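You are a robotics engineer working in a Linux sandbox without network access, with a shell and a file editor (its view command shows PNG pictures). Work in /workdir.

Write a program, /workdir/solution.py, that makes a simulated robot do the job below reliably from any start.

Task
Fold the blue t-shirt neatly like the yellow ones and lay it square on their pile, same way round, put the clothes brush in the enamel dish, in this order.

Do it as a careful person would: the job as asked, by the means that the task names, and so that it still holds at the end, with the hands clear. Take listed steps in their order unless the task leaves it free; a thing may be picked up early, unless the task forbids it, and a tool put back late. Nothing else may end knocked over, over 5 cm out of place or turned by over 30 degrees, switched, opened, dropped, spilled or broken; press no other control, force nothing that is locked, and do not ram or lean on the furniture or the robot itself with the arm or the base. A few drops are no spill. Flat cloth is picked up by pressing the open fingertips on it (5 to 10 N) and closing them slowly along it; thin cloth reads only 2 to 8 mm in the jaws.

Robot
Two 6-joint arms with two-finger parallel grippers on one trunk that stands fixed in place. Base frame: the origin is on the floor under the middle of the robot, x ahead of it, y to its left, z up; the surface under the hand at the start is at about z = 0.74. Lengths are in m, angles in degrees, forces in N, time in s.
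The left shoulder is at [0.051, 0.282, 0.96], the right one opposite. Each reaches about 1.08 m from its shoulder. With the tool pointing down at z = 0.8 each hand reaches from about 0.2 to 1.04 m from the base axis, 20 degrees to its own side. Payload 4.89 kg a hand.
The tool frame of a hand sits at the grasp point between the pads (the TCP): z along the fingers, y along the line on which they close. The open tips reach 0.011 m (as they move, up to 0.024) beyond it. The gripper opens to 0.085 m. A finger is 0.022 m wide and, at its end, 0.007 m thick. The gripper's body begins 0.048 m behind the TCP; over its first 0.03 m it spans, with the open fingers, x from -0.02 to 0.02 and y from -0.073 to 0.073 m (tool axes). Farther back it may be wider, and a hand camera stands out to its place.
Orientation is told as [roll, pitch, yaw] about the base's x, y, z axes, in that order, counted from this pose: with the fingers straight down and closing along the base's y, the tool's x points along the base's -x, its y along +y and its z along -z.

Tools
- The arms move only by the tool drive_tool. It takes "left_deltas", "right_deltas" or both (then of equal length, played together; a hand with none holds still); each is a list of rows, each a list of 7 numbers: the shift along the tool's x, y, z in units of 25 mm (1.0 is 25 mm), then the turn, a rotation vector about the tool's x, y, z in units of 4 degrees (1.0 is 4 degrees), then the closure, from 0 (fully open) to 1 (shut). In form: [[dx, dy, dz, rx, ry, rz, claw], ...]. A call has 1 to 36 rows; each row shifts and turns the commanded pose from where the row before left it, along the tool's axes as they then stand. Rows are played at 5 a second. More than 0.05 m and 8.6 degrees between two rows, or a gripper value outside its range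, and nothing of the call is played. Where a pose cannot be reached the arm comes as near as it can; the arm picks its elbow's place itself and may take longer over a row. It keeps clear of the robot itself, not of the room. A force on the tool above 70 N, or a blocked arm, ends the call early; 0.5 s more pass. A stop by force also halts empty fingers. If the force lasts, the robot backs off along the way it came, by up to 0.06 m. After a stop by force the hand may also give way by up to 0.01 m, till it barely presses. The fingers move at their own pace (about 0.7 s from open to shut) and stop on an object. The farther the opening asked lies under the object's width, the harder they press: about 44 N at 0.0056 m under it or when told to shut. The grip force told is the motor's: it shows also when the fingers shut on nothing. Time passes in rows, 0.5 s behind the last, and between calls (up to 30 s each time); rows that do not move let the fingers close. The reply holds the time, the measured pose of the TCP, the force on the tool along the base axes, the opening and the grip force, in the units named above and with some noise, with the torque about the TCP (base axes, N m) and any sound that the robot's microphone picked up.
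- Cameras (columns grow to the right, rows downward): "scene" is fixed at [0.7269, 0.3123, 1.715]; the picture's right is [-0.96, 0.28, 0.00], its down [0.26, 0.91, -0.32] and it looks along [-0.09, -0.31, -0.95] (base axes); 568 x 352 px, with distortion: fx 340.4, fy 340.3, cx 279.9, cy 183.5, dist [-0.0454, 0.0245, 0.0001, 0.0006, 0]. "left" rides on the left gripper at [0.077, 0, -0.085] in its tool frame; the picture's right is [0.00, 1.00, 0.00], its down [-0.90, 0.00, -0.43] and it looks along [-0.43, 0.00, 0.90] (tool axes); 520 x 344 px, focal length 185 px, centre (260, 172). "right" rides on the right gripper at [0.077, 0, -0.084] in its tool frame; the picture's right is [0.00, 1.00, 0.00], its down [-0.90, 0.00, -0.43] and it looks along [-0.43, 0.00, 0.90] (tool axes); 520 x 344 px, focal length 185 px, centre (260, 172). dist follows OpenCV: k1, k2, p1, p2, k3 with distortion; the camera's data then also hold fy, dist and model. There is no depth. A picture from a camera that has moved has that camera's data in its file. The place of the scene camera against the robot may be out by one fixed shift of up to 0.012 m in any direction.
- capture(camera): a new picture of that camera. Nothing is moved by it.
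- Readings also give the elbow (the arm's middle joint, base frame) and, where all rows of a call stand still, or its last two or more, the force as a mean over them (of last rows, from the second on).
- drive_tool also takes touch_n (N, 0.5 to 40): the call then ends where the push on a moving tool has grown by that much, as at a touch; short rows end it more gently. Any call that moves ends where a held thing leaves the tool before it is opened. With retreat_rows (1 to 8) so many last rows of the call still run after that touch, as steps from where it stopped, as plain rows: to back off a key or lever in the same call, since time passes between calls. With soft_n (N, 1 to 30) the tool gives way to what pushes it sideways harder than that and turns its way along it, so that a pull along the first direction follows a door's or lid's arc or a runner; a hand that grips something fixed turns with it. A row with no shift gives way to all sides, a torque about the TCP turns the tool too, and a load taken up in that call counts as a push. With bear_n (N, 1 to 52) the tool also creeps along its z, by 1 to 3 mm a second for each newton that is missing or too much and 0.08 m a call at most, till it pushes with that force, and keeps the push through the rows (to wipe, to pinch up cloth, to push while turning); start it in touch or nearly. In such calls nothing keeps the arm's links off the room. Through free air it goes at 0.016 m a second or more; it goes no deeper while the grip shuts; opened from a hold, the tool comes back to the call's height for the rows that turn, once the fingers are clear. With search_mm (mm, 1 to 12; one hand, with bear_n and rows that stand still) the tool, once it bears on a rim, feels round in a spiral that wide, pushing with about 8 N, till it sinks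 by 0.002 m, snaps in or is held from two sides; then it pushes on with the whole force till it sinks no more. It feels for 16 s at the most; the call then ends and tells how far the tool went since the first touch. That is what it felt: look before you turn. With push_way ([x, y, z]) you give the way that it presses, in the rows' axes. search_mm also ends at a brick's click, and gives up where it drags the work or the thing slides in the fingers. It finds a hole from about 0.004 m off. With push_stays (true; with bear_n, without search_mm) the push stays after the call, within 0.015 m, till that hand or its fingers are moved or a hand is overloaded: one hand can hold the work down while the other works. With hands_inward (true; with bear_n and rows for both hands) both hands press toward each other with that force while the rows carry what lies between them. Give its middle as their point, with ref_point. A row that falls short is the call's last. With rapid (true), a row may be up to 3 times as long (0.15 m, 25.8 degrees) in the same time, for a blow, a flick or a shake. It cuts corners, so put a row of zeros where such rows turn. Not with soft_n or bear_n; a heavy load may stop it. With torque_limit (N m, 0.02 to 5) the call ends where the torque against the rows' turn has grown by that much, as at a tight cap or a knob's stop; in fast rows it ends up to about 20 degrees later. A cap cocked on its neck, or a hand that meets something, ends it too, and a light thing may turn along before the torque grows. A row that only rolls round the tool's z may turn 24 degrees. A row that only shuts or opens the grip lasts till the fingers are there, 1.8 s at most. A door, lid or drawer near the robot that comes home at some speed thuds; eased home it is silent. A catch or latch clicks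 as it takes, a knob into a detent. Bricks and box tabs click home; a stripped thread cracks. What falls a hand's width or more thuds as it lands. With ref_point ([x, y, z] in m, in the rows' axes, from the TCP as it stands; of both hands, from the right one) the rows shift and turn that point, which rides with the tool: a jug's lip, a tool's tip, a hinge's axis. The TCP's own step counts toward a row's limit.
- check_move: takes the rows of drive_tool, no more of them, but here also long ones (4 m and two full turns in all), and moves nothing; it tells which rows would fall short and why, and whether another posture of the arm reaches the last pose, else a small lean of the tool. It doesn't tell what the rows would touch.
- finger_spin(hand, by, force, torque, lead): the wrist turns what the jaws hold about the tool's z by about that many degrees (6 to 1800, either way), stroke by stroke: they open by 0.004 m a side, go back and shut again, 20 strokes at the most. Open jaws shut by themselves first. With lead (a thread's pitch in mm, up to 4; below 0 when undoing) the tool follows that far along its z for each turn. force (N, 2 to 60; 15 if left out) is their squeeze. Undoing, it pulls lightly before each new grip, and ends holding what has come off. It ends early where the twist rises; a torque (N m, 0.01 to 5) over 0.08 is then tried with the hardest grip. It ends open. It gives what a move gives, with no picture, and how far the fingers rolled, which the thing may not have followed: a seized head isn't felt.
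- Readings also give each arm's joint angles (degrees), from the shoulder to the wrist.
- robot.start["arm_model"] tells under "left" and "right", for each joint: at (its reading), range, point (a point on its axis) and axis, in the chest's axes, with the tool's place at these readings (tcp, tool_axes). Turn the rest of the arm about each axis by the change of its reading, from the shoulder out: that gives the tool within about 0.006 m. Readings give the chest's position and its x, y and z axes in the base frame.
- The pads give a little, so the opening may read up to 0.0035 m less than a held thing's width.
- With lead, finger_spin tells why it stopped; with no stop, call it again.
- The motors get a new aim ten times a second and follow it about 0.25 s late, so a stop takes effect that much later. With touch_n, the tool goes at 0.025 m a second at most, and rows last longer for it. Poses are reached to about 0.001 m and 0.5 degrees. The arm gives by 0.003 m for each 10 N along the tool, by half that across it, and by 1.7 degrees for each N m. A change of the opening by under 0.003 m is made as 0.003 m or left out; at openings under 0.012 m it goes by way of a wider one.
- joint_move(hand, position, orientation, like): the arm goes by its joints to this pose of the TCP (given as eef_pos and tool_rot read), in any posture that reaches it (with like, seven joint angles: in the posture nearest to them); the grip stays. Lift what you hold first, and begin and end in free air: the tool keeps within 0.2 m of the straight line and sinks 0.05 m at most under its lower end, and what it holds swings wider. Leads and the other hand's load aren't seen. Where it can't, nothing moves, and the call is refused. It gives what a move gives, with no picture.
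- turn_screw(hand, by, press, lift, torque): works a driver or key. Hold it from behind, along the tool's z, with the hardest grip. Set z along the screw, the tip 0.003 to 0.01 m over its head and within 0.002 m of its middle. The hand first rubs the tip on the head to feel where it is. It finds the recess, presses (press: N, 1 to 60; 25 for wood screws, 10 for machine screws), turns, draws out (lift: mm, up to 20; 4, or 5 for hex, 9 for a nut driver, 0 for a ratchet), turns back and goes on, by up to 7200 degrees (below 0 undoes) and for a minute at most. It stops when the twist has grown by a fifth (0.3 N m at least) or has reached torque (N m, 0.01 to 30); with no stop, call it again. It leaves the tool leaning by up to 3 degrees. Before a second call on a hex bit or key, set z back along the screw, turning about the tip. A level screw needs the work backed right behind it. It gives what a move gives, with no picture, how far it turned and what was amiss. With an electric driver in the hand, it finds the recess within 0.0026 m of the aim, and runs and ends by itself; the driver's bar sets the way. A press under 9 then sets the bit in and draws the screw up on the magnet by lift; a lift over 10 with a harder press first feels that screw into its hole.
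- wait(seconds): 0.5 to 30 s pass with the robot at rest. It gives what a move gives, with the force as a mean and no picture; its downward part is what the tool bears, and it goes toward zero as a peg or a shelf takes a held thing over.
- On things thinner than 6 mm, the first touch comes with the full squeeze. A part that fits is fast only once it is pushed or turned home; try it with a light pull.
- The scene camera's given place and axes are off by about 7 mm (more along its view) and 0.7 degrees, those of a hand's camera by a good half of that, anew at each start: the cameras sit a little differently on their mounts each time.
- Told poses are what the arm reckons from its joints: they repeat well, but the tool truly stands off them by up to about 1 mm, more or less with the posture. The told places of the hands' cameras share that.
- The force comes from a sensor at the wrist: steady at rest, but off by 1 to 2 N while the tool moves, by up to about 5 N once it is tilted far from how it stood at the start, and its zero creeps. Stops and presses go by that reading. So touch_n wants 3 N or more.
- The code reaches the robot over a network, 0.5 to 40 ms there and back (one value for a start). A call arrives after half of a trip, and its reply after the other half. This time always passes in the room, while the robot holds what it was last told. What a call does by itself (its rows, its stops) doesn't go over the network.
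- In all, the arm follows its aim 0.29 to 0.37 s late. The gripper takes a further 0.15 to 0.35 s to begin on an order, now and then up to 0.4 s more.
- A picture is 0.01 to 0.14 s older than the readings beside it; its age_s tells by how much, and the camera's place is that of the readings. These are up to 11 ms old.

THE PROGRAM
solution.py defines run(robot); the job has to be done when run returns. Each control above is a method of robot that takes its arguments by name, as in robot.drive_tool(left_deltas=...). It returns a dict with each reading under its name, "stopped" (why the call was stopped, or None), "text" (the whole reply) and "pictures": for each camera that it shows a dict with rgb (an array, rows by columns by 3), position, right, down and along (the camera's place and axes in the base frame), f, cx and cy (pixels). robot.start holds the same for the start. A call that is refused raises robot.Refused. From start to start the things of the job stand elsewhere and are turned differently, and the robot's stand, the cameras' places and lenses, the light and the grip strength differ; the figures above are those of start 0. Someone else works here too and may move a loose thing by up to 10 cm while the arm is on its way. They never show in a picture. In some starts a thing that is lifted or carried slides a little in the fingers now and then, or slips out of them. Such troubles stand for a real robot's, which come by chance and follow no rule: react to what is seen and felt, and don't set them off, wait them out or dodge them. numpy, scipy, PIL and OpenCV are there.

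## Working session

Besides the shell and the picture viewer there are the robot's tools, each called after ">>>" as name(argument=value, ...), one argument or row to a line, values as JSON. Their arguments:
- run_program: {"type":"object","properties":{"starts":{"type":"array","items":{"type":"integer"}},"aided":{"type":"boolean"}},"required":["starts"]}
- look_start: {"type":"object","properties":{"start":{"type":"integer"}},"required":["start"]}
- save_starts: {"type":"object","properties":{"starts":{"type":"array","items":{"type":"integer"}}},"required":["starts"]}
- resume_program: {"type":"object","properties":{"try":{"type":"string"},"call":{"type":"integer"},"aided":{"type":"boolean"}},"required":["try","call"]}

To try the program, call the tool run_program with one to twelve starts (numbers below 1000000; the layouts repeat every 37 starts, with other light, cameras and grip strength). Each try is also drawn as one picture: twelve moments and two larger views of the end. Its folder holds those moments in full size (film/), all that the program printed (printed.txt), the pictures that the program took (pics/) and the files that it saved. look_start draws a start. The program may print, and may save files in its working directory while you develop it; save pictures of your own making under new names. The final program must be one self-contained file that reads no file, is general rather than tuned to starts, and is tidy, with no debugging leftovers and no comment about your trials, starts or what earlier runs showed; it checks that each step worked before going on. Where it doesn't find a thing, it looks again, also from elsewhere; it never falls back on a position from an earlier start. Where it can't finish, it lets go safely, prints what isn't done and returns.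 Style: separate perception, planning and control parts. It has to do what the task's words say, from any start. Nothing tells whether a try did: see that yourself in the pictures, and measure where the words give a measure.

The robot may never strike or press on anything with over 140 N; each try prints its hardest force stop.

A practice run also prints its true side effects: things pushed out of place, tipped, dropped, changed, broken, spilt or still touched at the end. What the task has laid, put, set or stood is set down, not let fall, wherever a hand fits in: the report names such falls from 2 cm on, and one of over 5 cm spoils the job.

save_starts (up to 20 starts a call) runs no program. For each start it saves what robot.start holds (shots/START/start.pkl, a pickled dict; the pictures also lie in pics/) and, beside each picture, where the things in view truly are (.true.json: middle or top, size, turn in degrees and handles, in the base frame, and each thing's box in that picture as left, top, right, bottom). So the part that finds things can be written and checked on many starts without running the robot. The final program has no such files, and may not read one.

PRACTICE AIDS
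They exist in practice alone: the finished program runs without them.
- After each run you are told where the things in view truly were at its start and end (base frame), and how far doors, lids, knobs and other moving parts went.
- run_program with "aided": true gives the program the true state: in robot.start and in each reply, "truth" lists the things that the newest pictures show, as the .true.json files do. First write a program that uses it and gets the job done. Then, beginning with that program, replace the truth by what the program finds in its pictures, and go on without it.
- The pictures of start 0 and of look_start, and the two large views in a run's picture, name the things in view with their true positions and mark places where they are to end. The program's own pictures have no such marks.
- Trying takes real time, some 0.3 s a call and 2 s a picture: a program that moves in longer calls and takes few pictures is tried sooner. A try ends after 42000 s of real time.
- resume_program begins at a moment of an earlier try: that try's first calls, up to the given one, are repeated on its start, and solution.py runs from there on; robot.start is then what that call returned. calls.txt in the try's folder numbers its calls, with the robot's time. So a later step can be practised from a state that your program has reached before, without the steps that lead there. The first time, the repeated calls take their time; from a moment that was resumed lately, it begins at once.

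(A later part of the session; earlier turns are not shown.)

```bash
cd /workdir && ls && cat build.sh && wc -l src/*.py && cat src/a_head.py src/b_perc.py
```

```text
__pycache__
build.sh
dev
pics
runs
shots
solution.py
src
start0
view
#!/bin/bash
cd /workdir
cat src/[a-e]_*.py > solution.py
if [ "$1" = dev ]; then cat dev/harness.py >> solution.py
python3 - "$2" >> solution.py <<'P'
import sys,pickle
V=eval(sys.argv[1] or '{}')
print('_VAR=',{pickle.load(open(f'shots/{s}/start.pkl','rb'))['left_eef_pos'][0]:v for s,v in V.items()})
P
fi
python3 -m py_compile solution.py && wc -l solution.py; date
   59 src/a_head.py
  362 src/b_perc.py
  190 src/c_plan.py
  171 src/d_ctrl.py
  237 src/e_task.py
 1019 total
"""Fold the blue t-shirt, lay it on the pile of yellow ones, put the brush in the dish.

The shirt stays face up throughout. Both hands pinch a fold line and lift it until the flap
hangs; laying the line down again puts the flap underneath. After both sides, the strip is
lifted by its middle, so that it hangs in half, and is laid out on the pile.
"""
from dataclasses import dataclass, replace

import cv2
import numpy as np
from scipy import ndimage
from scipy.spatial.transform import Rotation

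HANDS = ("left", "right")
UP = np.array([0.0, 0.0, 1.0])
TOOL_DOWN = np.diag([-1.0, 1.0, -1.0])

TABLE_Z = 0.74              # first guess; it is then measured by touch
FULL_OPENING = 0.0852
FINGER_HALF_WIDTH = 0.011
TIP_LENGTH = 0.024          # from the TCP to the tips of nearly shut fingers
CAMERA_MOUNT = np.array([0.078, 0.0, -0.083])
BRUSH_SIZE = np.array([0.09, 0.034, 0.03])
DISH_HEIGHT = 0.02


class Unfinished(Exception):
    """A step of the job cannot be carried out."""


def unit(angle):
    return np.array([np.cos(angle), np.sin(angle)])


def wrap(angle, period=2 * np.pi):
    return (angle + period / 2) % period - period / 2


def tool_axes(roll_pitch_yaw):
    return Rotation.from_euler("xyz", roll_pitch_yaw, degrees=True).as_matrix() @ TOOL_DOWN


@dataclass
class Frame:
    """A place and heading on the table: u runs along the heading, v to its left."""
    origin: np.ndarray
    heading: float

    @property
    def axes(self):
        return np.array([unit(self.heading), unit(self.heading + np.pi / 2)])

    def world(self, u, v):
        return self.origin + np.array([u, v]) @ self.axes

    def local(self, points):
        return (np.asarray(points) - self.origin) @ self.axes.T


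# ---------------------------------------------------------------------------- perception

CELL = 0.002
MAP_X = np.arange(0.35, 1.25, CELL)
MAP_Y = np.arange(-0.65, 0.90, CELL)
GRIPPER_IN_PICTURE = np.array([
    (-260, 172), (-260, 150), (-180, 86), (-135, 76), (-84, 22), (-58, 22), (-52, 55), (-74, 112),
    (-60, 128), (-50, 112), (50, 112), (60, 128), (74, 112), (52, 55), (58, 22), (84, 22),
    (135, 76), (180, 86), (260, 150), (260, 172)]) / 185.0


def sample(image, pixels):
    """Values of a one-channel image at (column, row) places."""
    return ndimage.map_coordinates(image, [pixels[..., 1] - 0.5, pixels[..., 0] - 0.5],
                                   order=1, mode="nearest")


def cell_points(mask):
    return np.column_stack([MAP_X[rows], MAP_Y[columns]])


def blobs(mask, least_area):
    """The filled connected parts of a map mask, largest first."""
    mask = cv2.morphologyEx(mask.astype(np.uint8), cv2.MORPH_OPEN, np.ones((3, 3), np.uint8))
    contours = cv2.findContours(mask, cv2.RETR_EXTERNAL, cv2.CHAIN_APPROX_SIMPLE)[0]
    return [cv2.drawContours(np.zeros_like(mask), [contour], -1, 1, -1) > 0
            for contour in sorted(contours, key=cv2.contourArea, reverse=True)
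            if cv2.contourArea(contour) * CELL ** 2 >= least_area]


class View:
    """One picture with its camera."""

    def __init__(self, picture, on_hand, shift=0.0):
        self.rgb = np.asarray(picture["rgb"], np.float32)
        self.on_hand = on_hand
        self.position = np.asarray(picture["position"], float) + shift
        self.axes = np.array([picture["right"], picture["down"], picture["along"]], float)
        self.focal = np.array([picture["f"], picture.get("fy", picture["f"])], float)
        self.centre = np.array([picture["cx"], picture["cy"]], float)
        self.dist = picture.get("dist")
        self.free = np.ones(self.rgb.shape[:2], np.float32)
        if on_hand:
            hidden = GRIPPER_IN_PICTURE * self.focal + self.centre
            cv2.fillPoly(self.free, [hidden.round().astype(np.int32)], 0)

    def project(self, points):
        seen = (np.asarray(points) - self.position) @ self.axes.T
        depth = np.maximum(seen[..., 2], 1e-3)
        x, y = seen[..., 0] / depth, seen[..., 1] / depth
        if self.dist is not None:
            k1, k2, p1, p2, k3 = self.dist
            r2 = np.minimum(x * x + y * y, 4.0)
            radial = 1 + r2 * (k1 + r2 * (k2 + r2 * k3))
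            x, y = (x * radial + 2 * p1 * x * y + p2 * (r2 + 2 * x * x),
                    y * radial + 2 * p2 * x * y + p1 * (r2 + 2 * y * y))
        return np.stack([x, y], -1) * self.focal + self.centre

    def hide_held_brush(self, tip, across):
        corners = [tip + u * np.cross(UP, across) + v * across + w * UP
                   for u in (-0.062, 0.062) for v in (-0.024, 0.024) for w in (-0.008, 0.032)]
        cv2.fillConvexPoly(self.free, cv2.convexHull(self.project(corners).astype(np.int32)), 0)

    def map_of(self, z):
        """The picture as a map of the level plane at height z, and the cells that it shows."""
        x, y = np.meshgrid(MAP_X, MAP_Y, indexing="ij")
        pixels = (self.project(np.stack([x, y, np.full_like(x, z)], -1)) - 0.5).astype(np.float32)
        colours = cv2.remap(self.rgb, pixels, None, cv2.INTER_LINEAR)
        return colours, cv2.remap(self.free, pixels, None, cv2.INTER_LINEAR) > 0.99


def mount_offset(view, axes):
    """How far a hand camera sits off its told place (tool axes), from the open fingertips."""
    brightness = np.log(cv2.GaussianBlur(view.rgb.max(2), (0, 0), 1.0) + 25)
    x, inner, outer, z = FINGER_HALF_WIDTH, FULL_OPENING / 2, FULL_OPENING / 2 + 0.007, 0.011
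    corners = np.array([(x, outer, z), (x, inner, z), (-x, inner, z), (-x, inner, z - 0.025)])
    steps = np.linspace(0.15, 0.85, 6)[:, None]
    to_camera = view.axes @ axes

    def in_picture(points):
        seen = points @ to_camera.T
        return seen[..., :2] / seen[..., 2:] * view.focal + view.centre

    points, normals = [], []
    for side in (1, -1):
        outline = corners * [1, side, 1] - CAMERA_MOUNT
        for a, b in zip(outline, outline[1:]):
            along = in_picture(b) - in_picture(a)
            points.append(a + steps * (b - a))
            normals += [side * np.array([-along[1], along[0]]) / np.hypot(*along)] * len(steps)
    points, normals = np.vstack(points), 1.5 * np.array(normals)

    def contrast(offset):
        pixels = in_picture(points - offset[..., None, :])
        step = sample(brightness, pixels + normals) - sample(brightness, pixels - normals)
        return np.tanh(step / 0.6).mean(-1)

    span = np.linspace(-0.009, 0.009, 15)
    grid = np.stack(np.meshgrid(span, span, span), -1).reshape(-1, 3)
    best = grid[contrast(grid).argmax()]
    fine = best + grid / 6
    scores = contrast(fine)
    return fine[scores.argmax()] if scores.max() > 0.4 else None


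class TopView:
    """A level plane as a camera shows it, with colours told against the table's own."""

    def __init__(self, view, z):
        colours, self.shown = view.map_of(z)
        logs = np.log(colours + 8)
        red, green, blue = np.moveaxis(logs, -1, 0)
        wood = self.shown & (red - green > 0.15) & (green - blue > 0.1) & (green - blue < 0.7)
        if wood.sum() > 100:
            logs -= np.median(logs[wood], axis=0)
        self.red, self.green, self.blue = np.moveaxis(logs, -1, 0)

    def blue_cells(self):
        blueness = self.blue - self.red
        core = (blueness > 1.2) & (self.blue - self.green > 0.55) & (self.blue > -0.3) & self.shown
        core = ndimage.binary_opening(core, iterations=1)
        return ndimage.binary_dilation(core, iterations=3) & (blueness > 0.8) & self.shown

    def yellow_cells(self):
        return (self.green - self.blue > 0.33) & (self.green - self.red > 0.06) & self.shown

    def white_cells(self):
        blueness = self.blue - self.red
        return (blueness > 0.3) & (blueness < 1.1) & (self.red > -0.2) & self.shown

    def wood_cells(self):
        return ((np.abs(self.green - self.red - 0.04) < 0.13) & (self.red > -0.7)
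                & (np.abs(self.blue - self.green + 0.04) < 0.13) & self.shown)

    def pale_wood_cells(self):
        wood = self.wood_cells()
        paleness = np.where(wood, cv2.GaussianBlur(self.green - self.red, (0, 0), 1.0), 0)
        over_table = cv2.morphologyEx(paleness, cv2.MORPH_TOPHAT, np.ones((31, 31), np.uint8))
        return (paleness > 0.015) & (over_table > 0.025)

    def dark_cells(self):
        return (self.red < -0.7) & (self.blue < 0) & self.shown


def fully_shown(mask, shown):
    return not (ndimage.binary_dilation(mask, iterations=2) & ~shown).any()


def fit_line(along, across):
    """Slope and offset of a straight line through most of the points."""
    keep = np.ones(len(along), bool)
    for _ in range(4):
        slope, offset = np.polyfit(along[keep], across[keep], 1)
        error = np.abs(across - slope * along - offset)
        keep = error <= max(np.percentile(error, 70), CELL)
    return slope, offset


def edge_line(along, across, low, high, side):
    """The line fitted to a blob's greatest (side 1) or least (-1) 'across' from low to high."""
    inside = (along >= low) & (along <= high)
    bins = ((along[inside] - low) / (2 * CELL)).astype(int)
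    used = np.unique(bins)
    edge = side * (np.array(ndimage.maximum(side * across[inside], bins, used)) + CELL / 2)
    return fit_line(low + (used + 0.5) * 2 * CELL, edge)


@dataclass
class Thing:
    """A thing on the table; the patch holds the points that it covers, in its own frame."""
    frame: Frame
    patch: np.ndarray
    whole: bool

    @property
    def middle(self):
        return self.frame.origin

    @property
    def points(self):
        return self.frame.origin + self.patch @ self.frame.axes


@dataclass
class Garment(Thing):
    """Its frame lies on the middle of the lower edge and is headed toward the collar."""
    width: float
    length: float

    @property
    def middle(self):
        return self.frame.world(self.length / 2, 0)

    def top_at(self, v):
        u, across = self.patch.T
        near = np.abs(across - v) < 0.006
        return u[near].max() if near.any() else 0.0

    def reach(self, side):
        """How far it spreads to the left (1) or the right (-1), sleeve included."""
        return (side * self.patch[:, 1]).max()


def measure_garment(mask, shown, heading, straight):
    """Fit the lower edge, and the sides over the share 'straight' of the length."""
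    points = cell_points(mask)
    frame = Frame(points.mean(0), heading)
    for _ in range(3):
        u, v = frame.local(points).T
        low, length = np.percentile(u, 0.2), np.ptp(u)
        left, right = (edge_line(u, v, low + 0.12 * length, low + straight * length, side)
                       for side in (1, -1))
        width = np.polyval(np.subtract(left, right), low + straight * length / 2)
        slope, offset = np.add(left, right) / 2
        centre = slope * low + offset
        foot = np.polyval(edge_line(v, u, centre - 0.35 * width, centre + 0.35 * width, -1), centre)
        frame = Frame(frame.world(foot, slope * foot + offset), frame.heading + np.arctan(slope))
    patch = frame.local(points)
    return Garment(frame, patch, fully_shown(mask, shown), width, np.percentile(patch[:, 0], 99.9) + CELL)


def box_of(mask):
    """Middle, side lengths and heading (of the first side) of the least box round a mask."""
    centre, size, angle = cv2.minAreaRect(cell_points(mask).astype(np.float32))
    return np.array(centre), np.array(size) + CELL, np.radians(angle)


def open_heading(mask):
    """The way from hem to collar of a spread shirt: along its mirror line, toward the sleeves."""
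    points = cell_points(mask)[::5]
    points -= points.mean(0)
    centre = cell_points(mask).mean(0)

    def symmetry(angle):
        normal = unit(angle + np.pi / 2)
        mirrored = centre + points - 2 * np.outer(points @ normal, normal)
        cells = (mirrored - [MAP_X[0], MAP_Y[0]]) / CELL
        return ndimage.map_coordinates(mask.astype(np.uint8), cells.T, order=0).mean()

    heading = max(np.radians(np.arange(-90, 90, 2.0)), key=symmetry)
    u, v = Frame(np.zeros(2), heading).local(points).T
    return heading if np.ptp(v[u > 0]) > np.ptp(v[u < -0.05]) else heading + np.pi


def find_shirt(view, z, heading=None):
    top = TopView(view, z)
    found = blobs(top.blue_cells(), 0.012)
    if not found:
        return None
    heading = open_heading(found[0]) if heading is None else heading
    return measure_garment(found[0], top.shown, heading, 0.5)


def find_pile(view, z):
    """The top folded shirt; its collar end is the one whose edge is not straight."""
    top = TopView(view, z)
    found = blobs(top.yellow_cells(), 0.012)
    if not found:
        return None
    _, size, angle = box_of(found[0])
    heading = angle if size[0] > size[1] else angle + np.pi / 2
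    ways = [measure_garment(found[0], top.shown, heading + turn, 0.8) for turn in (0, np.pi)]

    def collar_dip(pile):
        tips = [max(pile.top_at(side * v) for v in (0.04, 0.05, 0.06)) for side in (1, -1)]
        return np.mean(tips) - pile.top_at(0)

    return max(ways, key=collar_dip)


def find_dish(view, z):
    """The white, square, hand-sized thing whose rim is at this height."""
    top = TopView(view, z)
    for mask in blobs(top.white_cells(), 0.009):
        centre, size, angle = box_of(mask)
        if 0.11 < size.min() and size.max() < 0.17 and mask.sum() * CELL ** 2 > 0.85 * size.prod():
            frame = Frame(centre, angle)
            return Thing(frame, frame.local(cell_points(mask)), fully_shown(mask, top.shown))
    return None


def mean_under(image, patch, poses):
    """The mean of a map under a patch, for each of the patch's poses (x, y, heading)."""
    cos, sin = np.cos(poses[:, 2:]), np.sin(poses[:, 2:])
    x = poses[:, :1] + cos * patch[:, 0] - sin * patch[:, 1] - MAP_X[0]
    y = poses[:, 1:2] + sin * patch[:, 0] + cos * patch[:, 1] - MAP_Y[0]
    return ndimage.map_coordinates(image, [x / CELL, y / CELL], np.float32, order=1).mean(1)


def best_frame(score, poses, spans):
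    """Search around the best of the poses in ever smaller spans. Gives the frame and its score."""
    steps = np.linspace(-1, 1, 9)
    nudges = np.stack(np.meshgrid(steps, steps, steps), -1).reshape(-1, 3)
    for shift, turn in spans:
        poses = poses[score(poses).argmax()] + nudges * [shift, shift, turn]
    scores = score(poses)
    return Frame(poses[scores.argmax(), :2], poses[scores.argmax(), 2]), scores.max()


def brush_patches():
    """Sample points on the brush's back: its face, and just inside and outside each edge."""
    half_length, half_width = BRUSH_SIZE[:2] / 2
    along, across = np.linspace(-0.036, 0.036, 10), np.linspace(-0.01, 0.01, 4)
    face = np.stack(np.meshgrid(along, across), -1).reshape(-1, 2)
    edges = []
    for side in (1, -1):
        edges.append([np.column_stack([along, np.full(10, side * (half_width + gap))])
                      for gap in (-0.003, 0.003)])
        edges.append([np.column_stack([np.full(4, side * (half_length + gap)), across])
                      for gap in (-0.003, 0.003)])
    return face, edges


def find_brush(view, z):
    """The brush's back: an oblong of pale wood, of its size, with an edge on all four sides."""
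    top = TopView(view, z)
    pale = top.pale_wood_cells().astype(np.float32)
    colours = [(top.red + top.green) / 2, 3 * (top.green - top.red), top.blue - top.green]
    face, edges = brush_patches()

    def score(poses):
        steps = [[mean_under(colour, inner, poses) - mean_under(colour, outer, poses)
                  for inner, outer in edges] for colour in colours]
        sharpness = np.tanh(np.linalg.norm(steps, axis=0) / 0.3)
        return (sharpness.mean(0) + sharpness.min(0)) / 2 - 2 * (1 - mean_under(pale, face, poses))

    seeds = cell_points(cv2.blur(pale, (11, 11)) > 0.9)[::3]
    if not len(seeds):
        return None
    headings = np.radians(np.arange(0, 180, 10))
    poses = np.column_stack([np.repeat(seeds, len(headings), 0), np.tile(headings, len(seeds))])
    frame, likeness = best_frame(score, poses, [(0.004, 0.12), (0.001, 0.03)])
    return Thing(frame, face, True) if likeness > 0.5 else None


def has_moved(thing, tops):
    """Whether wood now shows well inside the outline that the thing had."""
    wood = np.any([top.wood_cells() for top in tops], axis=0)
    covered = np.zeros_like(wood)
    cells = np.round((thing.points - [MAP_X[0], MAP_Y[0]]) / CELL).astype(int)
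    covered[tuple(np.clip(cells, 0, np.array(wood.shape) - 1).T)] = True
    inner = ndimage.binary_erosion(ndimage.binary_closing(covered), iterations=5)
    return bool(blobs(wood & inner, 0.0004))


def follow(thing, tops, own_cells):
    """The thing at the place where it now lies, from views in which it is partly hidden."""
    wood = np.any([top.wood_cells() for top in tops], axis=0)
    evidence = np.where(wood, -2.0, np.any([own_cells(top) for top in tops], axis=0))
    patch = thing.patch[::len(thing.patch) // 600]
    wider = 1.5 * patch - 0.5 * patch.mean(0)
    before = np.append(thing.frame.origin, thing.frame.heading)

    def score(poses):
        return (mean_under(evidence, patch, poses) - mean_under(evidence.clip(0), wider, poses)
                - np.linalg.norm((poses - before) * [0.3, 0.3, 0.03], axis=1))

    frame, _ = best_frame(score, before[None], [(0.11, 0.6), (0.03, 0.3), (0.012, 0.1), (0.004, 0.03)])
    return replace(thing, frame=frame)
```

```bash
cd /workdir && cat src/c_plan.py src/d_ctrl.py
```

```text
# ------------------------------------------------------------------------------ planning

PINCH_OPENING = 0.045
CLOTH = 0.002               # height of pressed cloth over what it lies on
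FOLD_FALL = 0.016           # how far past the fingertips a pinched fold falls when let go
SIZE_ALLOWANCE = 0.008      # the rounded edges of a folded shirt that don't show from above
GRIP_INSET = 0.025
WIDTH_EXTRA = 0.0
SPREAD = 0.0
LAY_PITCH = 30
HALF_LEAN = 10


@dataclass
class Pose:
    position: np.ndarray
    axes: np.ndarray

    @property
    def tip(self):
        """The middle of the fingertips, at the height of their lowest corner."""
        low = FINGER_HALF_WIDTH * abs(self.axes[2, 0])
        return self.position + TIP_LENGTH * self.axes[:, 2] - low * UP

    @staticmethod
    def at_tip(place, z, axes):
        return Pose(np.append(place, z) - Pose(np.zeros(3), axes).tip, axes)

    def shifted(self, shift):
        return Pose(self.position + shift, self.axes)


def hand_axes(yaw, *leans):
    """Fingers down, turned by yaw, then swung in turn by each (toward heading, degrees)."""
    axes = Rotation.from_rotvec(yaw * UP).as_matrix() @ TOOL_DOWN
    for toward, degrees in leans:
        hinge = np.append(unit(toward - np.pi / 2), 0)
        axes = Rotation.from_rotvec(np.radians(degrees) * hinge).as_matrix() @ axes
    return axes


class Reach:
    """Tells from the arm's model whether a pose leaves the elbow comfortably bent."""

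    def __init__(self, model, chest):
        points, axes = np.array(model["point"]), np.array(model["axis"])
        in_plane = points - np.outer(points @ axes[1], axes[1])
        self.shoulder = points[0] + chest
        self.span = 0.985 * (np.linalg.norm(in_plane[3] - in_plane[1])
                             + np.linalg.norm(in_plane[4] - in_plane[3]))
        self.side_step = (points[5] - points[0]) @ axes[1]
        self.wrist = abs((points[6] - points[5]) @ axes[5])
        self.hand = abs((np.array(model["tcp"]) - points[5]) @ axes[6])

    def spare(self, pose):
        wrist = pose.position - self.hand * pose.axes[:, 2] - self.shoulder
        bearing = (np.arctan2(wrist[1], wrist[0])
                   - np.arcsin(np.clip(self.side_step / np.hypot(*wrist[:2]), -1, 1)))
        normal = np.append(unit(bearing + np.pi / 2), 0)
        link = np.cross(pose.axes[:, 2], normal)
        forearm_end = wrist - self.side_step * normal - self.wrist * link / np.linalg.norm(link)
        return self.span - np.linalg.norm(forearm_end)

    def first_within(self, paths):
        """The first of these paths that is in reach all along, or None."""
        spares = [min(self.spare(pose) for pose in path) for path in paths]
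        best = next((i for i, spare in enumerate(spares) if spare >= 0), int(np.argmax(spares)))
        return paths[best] if spares[best] > -0.012 else None

    def bearing(self, place):
        return np.arctan2(*(place - self.shoulder[:2])[::-1])

    def look_pose(self, place, z):
        """A pose from which the hand's camera has the place in the clear part of its picture."""
        outward = self.bearing(place)
        for back in np.arange(0, 1, 0.03):
            lean = np.clip(160 * (back - 0.06), 0, 20)
            pose = Pose(np.append(place - back * unit(outward), z), hand_axes(0.0, (outward, lean)))
            if self.spare(pose) >= 0:
                break
        return pose

    def rest_pose(self, z):
        outside = np.sign(self.shoulder[1]) * 0.15
        return Pose(np.append(self.shoulder[:2] + [0.5, outside], z), hand_axes(0.0))

    def sweep(self):
        """Places that together cover the table in front of this arm."""
        outside = np.sign(self.shoulder[1])
        return [self.shoulder[:2] + [ahead, outside * across]
                for across in (0.0, -0.22, 0.25) for ahead in (0.6, 0.85)]


@dataclass
class Fold:
    """Each hand's poses: pressed on the cloth, pinched, just raised, then lifted and laid."""
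    paths: dict
    lift_end: int

    def part(self, first, last=None):
        return {hand: path[first:last] for hand, path in self.paths.items()}

    def over(self, index, height):
        return {hand: [path[index].shifted(height * UP)] for hand, path in self.paths.items()}


def plan_side_fold(reach, shirt, side, keep, flap, table_z):
    """Ways to tuck a flap under on one side, so that the width 'keep' remains."""
    line = side * (keep + 0.003 - shirt.width / 2)
    gather = PINCH_OPENING / 2
    lift = flap - gather + 0.005
    inward_and_up = [(0, 0), (gather, 0), (gather + 0.005, 0.02),
                     (gather + 0.35 * lift, 0.52 * lift), (gather + 0.85 * lift, lift),
                     (gather + 0.75 * lift, 0.8 * lift), (gather + 0.25 * lift, 0.3 * lift),
                     (gather - 0.003, 0.012)]
    heading = shirt.frame.heading

    def path(hand, u, least_lean):
        return reach[hand].first_within([
            [Pose.at_tip(shirt.frame.world(u, line - side * inward), table_z + CLOTH + up,
                         hand_axes(heading, (heading, lean))) for inward, up in inward_and_up]
            for lean in range(least_lean, 41, 5)])

    return [Fold({"left": path("left", shirt.top_at(line) - 0.03, far), "right": path("right", 0.02, near)}, 5)
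            for far, near in ((25, 0), (25, 15), (35, 10))]


def plan_half_fold(reach, strip, pile, table_z, pile_z):
    """Ways to lift the strip by the line across its middle and lay it out on the pile."""
    half_span = strip.width / 2 - GRIP_INSET
    shoulder = min(strip.top_at(side * (strip.width / 2 - 0.025)) for side in (1, -1))
    line = min(strip.length - pile.length - SIZE_ALLOWANCE, shoulder / 2 + 0.004)
    gather = PINCH_OPENING / 2
    hang = strip.length - line - gather
    clear = pile_z + hang + 0.02
    floor = table_z + CLOTH
    end = FOLD_FALL - SIZE_ALLOWANCE / 2
    # frame, u, height, share of the hand's pitch toward the collar
    stations = [(strip.frame, line, floor, 0), (strip.frame, line + gather, floor, 0),
                (strip.frame, line + gather + 0.005, floor + 0.02, 0),
                (strip.frame, line + gather + 0.03, floor + 0.12, 0.4),
                (strip.frame, line + gather + 0.03, clear, 1),
                (pile.frame, end + hang + 0.015, clear, 1),
                (pile.frame, end + 0.5 * hang, pile_z + 0.5 * hang, 1),
                (pile.frame, end, pile_z + 0.018, 1)]

    def path(side, lean):
        return [Pose.at_tip(frame.world(u, side * (half_span + (SPREAD if share else 0))), z,
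                            hand_axes(frame.heading - side * np.pi / 2,
                                      (frame.heading - side * np.pi / 2, lean),
                                      (frame.heading, share * LAY_PITCH)))
                for frame, u, z, share in stations]

    return [Fold({hand: reach[hand].first_within([path(side, lean) for lean in range(least, 41, 5)])
                  for hand, side in zip(HANDS, (1, -1))}, 6) for least in (HALF_LEAN, HALF_LEAN + 10)]


def way_around(start, goal, pile):
    """The place at which a carry from start to goal bends to keep clear of the pile."""
    share = np.clip((pile.middle - start) @ (goal - start) / max(np.sum((goal - start) ** 2), 1e-9), 0.3, 0.7)
    away = start + share * (goal - start) - pile.middle
    return pile.middle + away * max(1, 0.26 / np.linalg.norm(away))


def plan_brush_carry(reach, brush, goal, pile, table_z, most_lean):
    """Poses that hold the brush level: gripped, lifted, half way, over the goal and at it."""
    def yaw_at(frame):
        bearing = reach.bearing(frame.origin)
        return bearing + wrap(frame.heading - bearing, np.pi)

    first, last = yaw_at(brush.frame), yaw_at(goal)
    stations = [(brush.middle, first, 0), (brush.middle, first, 0.025),
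                (way_around(brush.middle, goal.origin, pile), last, DISH_HEIGHT + 0.018),
                (goal.origin, last, DISH_HEIGHT + 0.018), (goal.origin, last, 0)]
    return reach.first_within([[Pose.at_tip(place, table_z + 0.003 + up, hand_axes(yaw, (yaw, lean)))
                                for place, yaw, up in stations] for lean in range(0, most_lean + 1, 5)])


def overhang(packet, pile):
    """How far the packet's edges lie outside the pile's: foot, right, collar end, left."""
    points = pile.frame.local(packet.points)
    low, high = np.percentile(points, [0.1, 99.9], axis=0)
    corner = np.array([0, -pile.width / 2])
    return np.append(corner - low, high - corner - [pile.length, pile.width]) - SIZE_ALLOWANCE / 2


def lies_in(brush, dish):
    return np.abs(dish.frame.local(brush.points)).max() < np.abs(dish.patch).max() - 0.012


# ------------------------------------------------------------------------------- control

FREE_STEP = 0.045           # metres a row
CARRY_STEP = 0.025
TURN_STEP = np.radians(8.0)
GIVE = 0.0003               # metres that the arm yields along the tool for each newton
PINCH_FORCE = 9.0
CLOTH_IN_JAWS = 0.0015


def rows_through(start, steps):
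    """The rows that lead a hand from its start through (pose, opening) steps."""
    rows = []
    for pose, opening in steps:
        shift = start.axes.T @ (pose.position - start.position) / 0.025
        turn = Rotation.from_matrix(start.axes.T @ pose.axes).as_rotvec(degrees=True) / 4
        rows.append([*map(float, (*shift, *turn, np.clip(1 - opening / FULL_OPENING, 0, 1)))])
        start = pose
    return rows


class Arms:
    """Both arms, moved through poses in the base frame."""

    def __init__(self, robot):
        self.robot = robot
        self.state = robot.start
        self.opening = {hand: self.width(hand) for hand in HANDS}

    def pose(self, hand):
        return Pose(np.array(self.state[hand + "_eef_pos"], float),
                    tool_axes(self.state[hand + "_tool_rot"]))

    def width(self, hand):
        return self.state[hand + "_grip_width"]

    def commanded(self, hand):
        """The pose that the next rows count from: under a push it lies beyond the measured one."""
        pose = self.pose(hand)
        push = -np.array(self.state[hand + "_force"]) @ pose.axes[:, 2]
        return pose.shifted(GIVE * push * pose.axes[:, 2]) if push > 4 else pose

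    def is_at(self, hand, pose):
        now = self.pose(hand)
        return (np.linalg.norm(now.position - pose.position) < 0.008
                and np.abs(now.axes - pose.axes).max() < 0.05)

    def can_follow(self, paths):
        rows = {hand + "_deltas": rows_through(self.pose(hand), [(pose, PINCH_OPENING) for pose in path])
                for hand, path in paths.items()}
        return "short" not in self.robot.check_move(**rows)["text"]

    def play(self, steps, starts=None, **options):
        """Play for each hand as many (pose, opening), a row each. Tells whether none was stopped."""
        for first in range(0, max(map(len, steps.values())), 36):
            rows = {}
            for hand in steps:
                start = starts[hand] if starts and not first else self.commanded(hand)
                rows[hand + "_deltas"] = rows_through(start, steps[hand][first:first + 36])
                self.opening[hand] = steps[hand][-1][1]
            self.state = self.robot.drive_tool(**rows, **options)
            if self.state["stopped"]:
                return False
        return True

    def move(self, paths, step=FREE_STEP, opening=None, **options):
        """Lead the hands in step through their lists of poses. Tells whether they arrived."""
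        last = {hand: self.commanded(hand) for hand in paths}
        steps = {hand: [] for hand in paths}
        for leg in range(max(map(len, paths.values()))):
            goals = {hand: path[min(leg, len(path) - 1)] for hand, path in paths.items()}
            shifts = {hand: goals[hand].position - last[hand].position for hand in paths}
            turns = {hand: Rotation.from_matrix(last[hand].axes.T @ goals[hand].axes).as_rotvec()
                     for hand in paths}
            count = int(np.ceil(max(1, *(np.linalg.norm(s) / step for s in shifts.values()),
                                    *(np.linalg.norm(t) / TURN_STEP for t in turns.values()))))
            for hand in paths:
                for share in np.arange(1, count + 1) / count:
                    axes = last[hand].axes @ Rotation.from_rotvec(share * turns[hand]).as_matrix()
                    steps[hand].append((Pose(last[hand].position + share * shifts[hand], axes),
                                        self.opening[hand] if opening is None else opening))
            last = goals
        return self.play(steps, **options) and all(self.is_at(hand, last[hand]) for hand in paths)

    def go(self, paths, opening):
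        """Move empty hands through free air; if they hinder each other, one after the other."""
        paths = {hand: path for hand, path in paths.items()
                 if not self.is_at(hand, path[-1]) or abs(self.opening[hand] - opening) > 0.002}
        if not paths or self.move(paths, opening=opening):
            return
        for hand in 2 * list(paths):
            if not self.is_at(hand, paths[hand][-1]):
                self.move({hand: paths[hand][-1:]}, opening=opening)
        if not all(self.is_at(hand, path[-1]) for hand, path in paths.items()):
            raise Unfinished("an arm did not get to its place")

    def set_opening(self, hands, opening, rows=2):
        self.play({hand: [(self.commanded(hand), opening)] * rows for hand in hands})

    def touch_down(self, hand, depth, force=4.0):
        """Lower the hand till it meets something. Tells whether it did."""
        self.move({hand: [self.pose(hand).shifted(-depth * UP)]}, step=0.005, touch_n=force)
        return bool(self.state["stopped"])

    def pinch(self, paths):
        """Press the open fingertips on the cloth and shut them slowly, each hand along its path."""
        steps, starts = {}, {hand: self.pose(hand) for hand in paths}
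        for hand, (pressed, pinched) in paths.items():
            shift = pinched.position - pressed.position
            steps[hand] = [(starts[hand].shifted(share * shift), (1 - share) * PINCH_OPENING)
                           for share in (0, 0, 0, 0.15, 0.3, 0.45, 0.6, 0.75, 0.9, 1, 1)]
        self.play(steps, starts, bear_n=PINCH_FORCE)

    def carry_cloth(self, paths, step=CARRY_STEP):
        """Tells whether both hands arrived with the cloth still in their jaws."""
        return self.move(paths, step) and all(self.width(hand) >= CLOTH_IN_JAWS for hand in paths)

    def holds_brush(self, hand):
        return abs(self.width(hand) - BRUSH_SIZE[1]) < 0.008

    def let_go(self, hands, opening):
        """Open a little and draw the fingers out along themselves, then upward."""
        self.set_opening(hands, opening)
        paths = {}
        for hand in hands:
            back = self.pose(hand).shifted(-0.03 * self.pose(hand).axes[:, 2])
            paths[hand] = [back, back.shifted(0.07 * UP)]
        self.move(paths, step=0.035)


class Eyes:
    """Takes pictures, and corrects the place of each hand's camera by its fingertips."""

    def __init__(self, robot, arms, reach):
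        self.robot, self.arms, self.reach = robot, arms, reach
        self.offsets = {hand: [] for hand in HANDS}

    def view(self, camera):
        picture = self.robot.capture(camera=camera)["pictures"][camera]
        if camera not in HANDS:
            return View(picture, on_hand=False)
        axes, offsets = self.arms.pose(camera).axes, self.offsets[camera]
        if self.arms.width(camera) > FULL_OPENING - 0.001 and len(offsets) < 3:
            offset = mount_offset(View(picture, on_hand=True), axes)
            offsets += [] if offset is None else [offset]
        shift = axes @ np.median(offsets, axis=0) if offsets else 0.0
        return View(picture, on_hand=True, shift=shift)

    def places_to_look(self, hand, find, known):
        if known:
            yield known.middle
        for camera in ("scene", *HANDS):
            seen = find(self.view(camera))
            if seen:
                yield seen.middle
        yield from self.reach[hand].sweep()

    def locate(self, hand, find, known, z):
        """Look at a thing from height z right over it, searching for it if need be."""
        for place in self.places_to_look(hand, find, known):
            for _ in range(3):
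                self.arms.go({hand: [self.reach[hand].look_pose(place, z)]}, FULL_OPENING)
                thing = find(self.view(hand))
                if not thing or np.linalg.norm(thing.middle - place) < (0.1 if thing.whole else 0.03):
                    break
                place = thing.middle
            if thing:
                return thing
        return None
```

```bash
cd /workdir && cat src/e_task.py dev/harness.py
```

```text
# ---------------------------------------------------------------------------------- task

ATTEMPTS = 3
SHIRT_LOOK = 0.39           # heights of the hand over what it looks at
PILE_LOOK = 0.26
BRUSH_LOOK = 0.22


def needed(thing, name):
    if thing is None:
        raise Unfinished(f"the {name} was not found")
    return thing


class Job:
    def __init__(self, robot):
        chest = np.array(robot.start["chest position"])
        self.reach = {hand: Reach(robot.start["arm_model"][hand], chest) for hand in HANDS}
        self.arms = Arms(robot)
        self.eyes = Eyes(robot, self.arms, self.reach)
        self.table_z = TABLE_Z
        self.pile_z = TABLE_Z + 0.04
        self.shirt = self.pile = self.dish = self.brush = None
        self.shirt_heading = self.free_spot = None

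    # -- looking

    def see_shirt(self, view):
        return find_shirt(view, self.table_z + 0.004, self.shirt_heading)

    def see_pile(self, view):
        return find_pile(view, self.pile_z - 0.011)

    def see_dish(self, view):
        return find_dish(view, self.table_z + DISH_HEIGHT)

    def see_brush(self, view):
        return find_brush(view, self.table_z + BRUSH_SIZE[2] - 0.002)

    def look_at_cloth(self):
        heights = {"left": self.table_z + SHIRT_LOOK, "right": self.pile_z + PILE_LOOK}
        if self.shirt and self.pile:
            self.arms.go({hand: [self.reach[hand].look_pose(thing.middle, heights[hand])]
                          for hand, thing in zip(HANDS, (self.shirt, self.pile))}, FULL_OPENING)
        self.pile = needed(self.eyes.locate("right", self.see_pile, self.pile, heights["right"]), "pile")
        self.shirt = needed(self.eyes.locate("left", self.see_shirt, self.shirt, heights["left"]), "shirt")
        self.shirt_heading = self.shirt.frame.heading

    def survey(self):
        scene = self.eyes.view("scene")
        self.shirt, self.pile, self.brush = self.see_shirt(scene), self.see_pile(scene), self.see_brush(scene)
        self.look_at_cloth()
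        self.free_spot = self.shirt.frame.world(0.13, -0.04)
        self.arms.go({"right": [Pose.at_tip(self.pile.middle, self.pile_z + 0.04, hand_axes(0))]}, 0.02)
        if self.arms.touch_down("right", 0.08, 3.0):
            self.pile_z = self.arms.pose("right").tip[2]
        self.arms.move({"right": [self.arms.pose("right").shifted(0.1 * UP)]})

    def hand_tops(self, z):
        return [TopView(self.eyes.view(hand), z) for hand in HANDS]

    # -- the shirt

    def first_free(self, folds):
        for fold in folds:
            if all(fold.paths.values()):
                hover = fold.over(0, 0.08)
                if self.arms.can_follow({hand: hover[hand] + fold.paths[hand] for hand in HANDS}):
                    return fold
        raise Unfinished("the hands cannot reach the fold together")

    def take_up(self, fold):
        """Pinch the shirt with both hands and raise it a little. Tells whether both hold it."""
        self.arms.go(fold.over(0, 0.08), PINCH_OPENING)
        if has_moved(self.shirt, self.hand_tops(self.table_z + 0.004)):
            return False
        self.arms.move(fold.over(0, 0.004), step=0.04)
        self.arms.pinch(fold.part(0, 2))
        if self.arms.carry_cloth(fold.part(2, 3)):
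            return True
        self.arms.move(fold.over(1, 0.008))
        self.arms.let_go(HANDS, 0.025)
        return False

    def fold_side(self, side, keep, flap):
        for _ in range(ATTEMPTS):
            fold = self.first_free(plan_side_fold(self.reach, self.shirt, side, keep, flap, self.table_z))
            if self.take_up(fold):
                self.arms.carry_cloth(fold.part(3, fold.lift_end))
                self.arms.carry_cloth(fold.part(fold.lift_end), 0.02)
                self.arms.let_go(HANDS, 0.025)
            self.look_at_cloth()
            if self.shirt.reach(side) + self.shirt.width / 2 < keep + 0.025:
                return
        raise Unfinished("a side of the shirt did not stay tucked under")

    def fold_sides(self):
        width = self.pile.width + SIZE_ALLOWANCE + WIDTH_EXTRA
        flap = max(self.shirt.reach(1), self.shirt.reach(-1)) - width / 2
        self.fold_side(-1, (self.shirt.width + width) / 2, flap)
        self.fold_side(1, width, flap)

    def plan_half_fold(self):
        return plan_half_fold(self.reach, self.shirt, self.pile, self.table_z, self.pile_z)

    def lay_on_pile(self):
        for _ in range(ATTEMPTS):
            fold = self.first_free(self.plan_half_fold())
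            if self.take_up(fold):
                break
            self.look_at_cloth()
        else:
            raise Unfinished("the folded shirt could not be picked up")
        if not self.arms.carry_cloth(fold.part(3, fold.lift_end)):
            raise Unfinished("the shirt slipped out of a hand")
        tops = self.hand_tops(self.pile_z - 0.011)
        if has_moved(self.pile, tops):
            self.pile = follow(self.pile, tops, TopView.yellow_cells)
            fold = self.plan_half_fold()[0]
            self.arms.carry_cloth(fold.part(fold.lift_end - 1, fold.lift_end))
        self.arms.carry_cloth(fold.part(fold.lift_end), 0.02)
        self.arms.let_go(HANDS, 0.025)

    def check_packet(self):
        self.arms.go({"left": [self.reach["left"].rest_pose(self.table_z + 0.3)],
                      "right": [self.reach["right"].look_pose(self.pile.middle, self.pile_z + PILE_LOOK)]},
                     FULL_OPENING)
        self.packet = find_shirt(self.eyes.view("right"), self.pile_z + 0.015, self.pile.frame.heading)

    # -- the brush

    def make_room_for(self, hand):
        other = HANDS[1 - HANDS.index(hand)]
        self.arms.go({other: [self.reach[other].rest_pose(self.table_z + 0.3)]}, FULL_OPENING)

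    def locate_brush(self):
        hands = HANDS if not self.brush or self.brush.middle[1] > self.free_spot[1] + 0.05 else HANDS[::-1]
        for hand in hands:
            self.make_room_for(hand)
            brush = self.eyes.locate(hand, self.see_brush, self.brush, self.table_z + BRUSH_LOOK)
            if brush:
                return brush
        raise Unfinished("the brush was not found")

    def locate_dish(self):
        return needed(self.eyes.locate("right", self.see_dish, self.dish, self.table_z + PILE_LOOK), "dish")

    def plan_carry(self, hand, goal, most_lean):
        return plan_brush_carry(self.reach[hand], self.brush, goal, self.pile, self.table_z, most_lean)

    def dish_goal(self):
        return Frame(self.dish.middle, wrap(self.dish.frame.heading, np.pi / 2))

    def grip_brush(self, hand, plan):
        """Come down over the brush, look again and grip it. Gives the path to carry it along."""
        for _ in range(ATTEMPTS):
            path = plan()
            if not path:
                return None
            self.arms.go({hand: [path[0].shifted(0.12 * UP), path[0].shifted(0.06 * UP)]}, FULL_OPENING)
            before, self.brush = self.brush, self.see_brush(self.eyes.view(hand))
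            if not self.brush:
                self.brush = before
                return None
            if np.linalg.norm(self.brush.middle - before.middle) < 0.015:
                path = plan() or path
                break
        else:
            return None
        self.arms.move({hand: [path[0].shifted(0.04 * UP)]}, opening=0.065)
        self.arms.touch_down(hand, 0.04, 6.0)
        if self.arms.pose(hand).tip[2] < self.table_z + 0.015:
            self.arms.set_opening([hand], 0.0, 3)
            if self.arms.holds_brush(hand):
                return path
        self.arms.let_go([hand], 0.065)
        return None

    def carry_brush(self, hand, path):
        """Tells whether the brush is still in the hand, and notes where it was last felt."""
        arrived = self.arms.move({hand: path}, step=0.035)
        self.brush = replace(self.brush, frame=Frame(self.arms.pose(hand).tip[:2], 0.0))
        return arrived and self.arms.holds_brush(hand)

    def set_brush_down(self, hand):
        if self.arms.holds_brush(hand):
            self.arms.touch_down(hand, self.arms.pose(hand).tip[2] - self.table_z + 0.005)
        self.arms.let_go([hand], 0.055)

    def bring_to_dish(self, hand):
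        path = self.grip_brush(hand, lambda: self.plan_carry(hand, self.dish_goal(), 15))
        if not path:
            return
        path = path[1:4]
        for _ in range(ATTEMPTS):
            if not self.carry_brush(hand, path):
                break
            view, pose = self.eyes.view(hand), self.arms.pose(hand)
            view.hide_held_brush(pose.tip, pose.axes[:, 1])
            tops = [TopView(view, self.table_z + DISH_HEIGHT)]
            if not has_moved(self.dish, tops):
                break
            self.dish = follow(self.dish, tops, TopView.white_cells)
            path = [Pose.at_tip(self.dish.middle, path[-1].tip[2], path[-1].axes)]
        self.set_brush_down(hand)

    def bring_to_free_spot(self, hand):
        path = self.grip_brush(hand, lambda: self.plan_carry(hand, Frame(self.free_spot, 0.0), 40))
        if path:
            self.carry_brush(hand, path[1:4])
            self.set_brush_down(hand)

    def put_brush_away(self):
        self.dish = self.locate_dish()
        for _ in range(3 * ATTEMPTS):
            self.brush = self.locate_brush()
            if np.linalg.norm(self.brush.middle - self.dish.middle) < 0.2:
                self.dish = self.locate_dish()
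                if lies_in(self.brush, self.dish):
                    return
            hand = next((hand for hand in HANDS[::-1] if self.plan_carry(hand, self.dish_goal(), 15)), None)
            if hand:
                self.make_room_for(hand)
                self.bring_to_dish(hand)
            else:
                self.make_room_for("left")
                self.bring_to_free_spot("left")
        raise Unfinished("the brush did not get into the dish")


def run(robot):
    job = Job(robot)
    job.survey()
    job.fold_sides()
    job.lay_on_pile()
    job.check_packet()
    job.put_brush_away()


# ---- dev harness
import time as _t, sys as _s, traceback as _tb
def _log(*a):
    with open('log.txt','a') as f: print(*a,file=f)
def _fmt(x):
    if isinstance(x,Garment): return f"G(o={x.frame.origin.round(4)} hd={np.degrees(wrap(x.frame.heading)):.1f} w={x.width:.4f} l={x.length:.4f} L={x.reach(1):.3f} R={x.reach(-1):.3f} whole={x.whole})"
    if isinstance(x,Thing): return f"T(o={x.frame.origin.round(4)} hd={np.degrees(wrap(x.frame.heading)):.1f} {x.whole})"
    if isinstance(x,Frame): return f"F({x.origin.round(3)} {np.degrees(x.heading):.0f})"
    if isinstance(x,tuple): return ' '.join(map(_fmt,x))
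    if isinstance(x,(list,Fold)): return type(x).__name__
    return str(x)
class _Spy:
    def __init__(s,r): s._r=r; s.start=r.start; s.Refused=r.Refused; s.t0=_t.time(); s.n=0; s.truth=None
    def __getattr__(s,k):
        def call(**kw):
            L=getattr(s._r,k)(**kw); s.n+=1
            if L.get('truth'): s.truth=L['truth']
            if k=='check_move': _log(f"#{s.n} check",L['text'][:300])
            elif k!='capture' and 'clock' in L:
                n=max([len(v) for a,v in kw.items() if a.endswith('deltas')] or [0])
                extra=[l[:110] for l in L['text'].split('\n') if not l.startswith(('left_','right_','chest','clock','left joints','right joints'))]
                _log(f"#{s.n} n={n} {[a[0] if a.endswith('deltas') else (a,v) for a,v in kw.items()]} t={L['clock']} rt={_t.time()-s.t0:.0f}",*[f"{h[0]}{L[h+'_eef_pos']} F{L[h+'_force']} w{L[h+'_grip_width']} g{L[h+'_grasp_force']}" for h in HANDS if h+'_deltas' in kw or k!='drive_tool'],*(['!!']+extra if extra else []))
            return L
        return call
_R=[None]
def _truth(word):
    t=_R[0].truth; t=(t if isinstance(t,list) else t['things']) if t else []
    for x in t:
        if word in x['name']: _log('   truth',word,{k:v for k,v in x.items() if k in('own_corners','top_z','neck','corners') or (word!='blue' and k in ('centre','yaw','tilt'))})
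def _wrap(cls,name,after):
    f=getattr(cls,name)
    def g(self,*a,**k):
        r=f(self,*a,**k); after(self,r,*a); return r
    setattr(cls,name,g)
def _say(tag,*things): _log('==',tag,f'(call {_R[0].n})',*map(_fmt,things))
_wrap(Job,'look_at_cloth',lambda s,r:(_say('look',s.shirt,s.pile),_truth('blue')))
_wrap(Job,'survey',lambda s,r:_say('survey',s.pile_z,s.brush))
_wrap(Job,'take_up',lambda s,r,f:_say('take_up',r))
_wrap(Job,'locate_brush',lambda s,r:(_say('brush',r),_truth('brush')))
_wrap(Job,'locate_dish',lambda s,r:(_say('dish',r),_truth('dish')))
_wrap(Job,'grip_brush',lambda s,r,*a:_say('grip',r is not None,s.brush))
_wrap(Job,'bring_to_dish',lambda s,r,*a:_say('to_dish',s.dish))
def _packet(s,r):
    _say('packet',s.packet,(overhang(s.packet,s.pile)*1e3).round(0)); _truth('blue')
    p=s.pile.frame.local(s.packet.points); print('packet overhang',(overhang(s.packet,s.pile)*1e3).round(0),'widths',[int(1e3*np.ptp(p[abs(p[:,0]-u)<.004,1])) for u in (.02,.06,.1,.14,.18)])
    if SIDE_SHOT:
        s.arms.go({'left':[Pose(np.append(s.pile.middle+[0,.27],.85),hand_axes(-np.pi/2,(-np.pi/2,35)))],'right':[s.reach['right'].rest_pose(1.1)]},FULL_OPENING); _R[0].capture(camera='left')
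        s.arms.go({'left':[s.reach['left'].rest_pose(1.04)]},FULL_OPENING)
SIDE_SHOT=False
_wrap(Job,'check_packet',_packet)
_hm=has_moved
def has_moved(thing,tops):
    r=_hm(thing,tops); _say('has_moved',r,thing)
    if isinstance(thing,Garment) and thing.length<.3: _say('follow',follow(thing,tops,TopView.yellow_cells)); _truth('blue')
    return r
_run=run
def run(robot):
    V=_VAR.get(robot.start['left_eef_pos'][0],{}); globals().update(V); _log(V); print(V)
    _R[0]=_Spy(robot)
    try: _run(_R[0])
    except Exception: _log(_tb.format_exc()); print(_tb.format_exc()[-200:])
```

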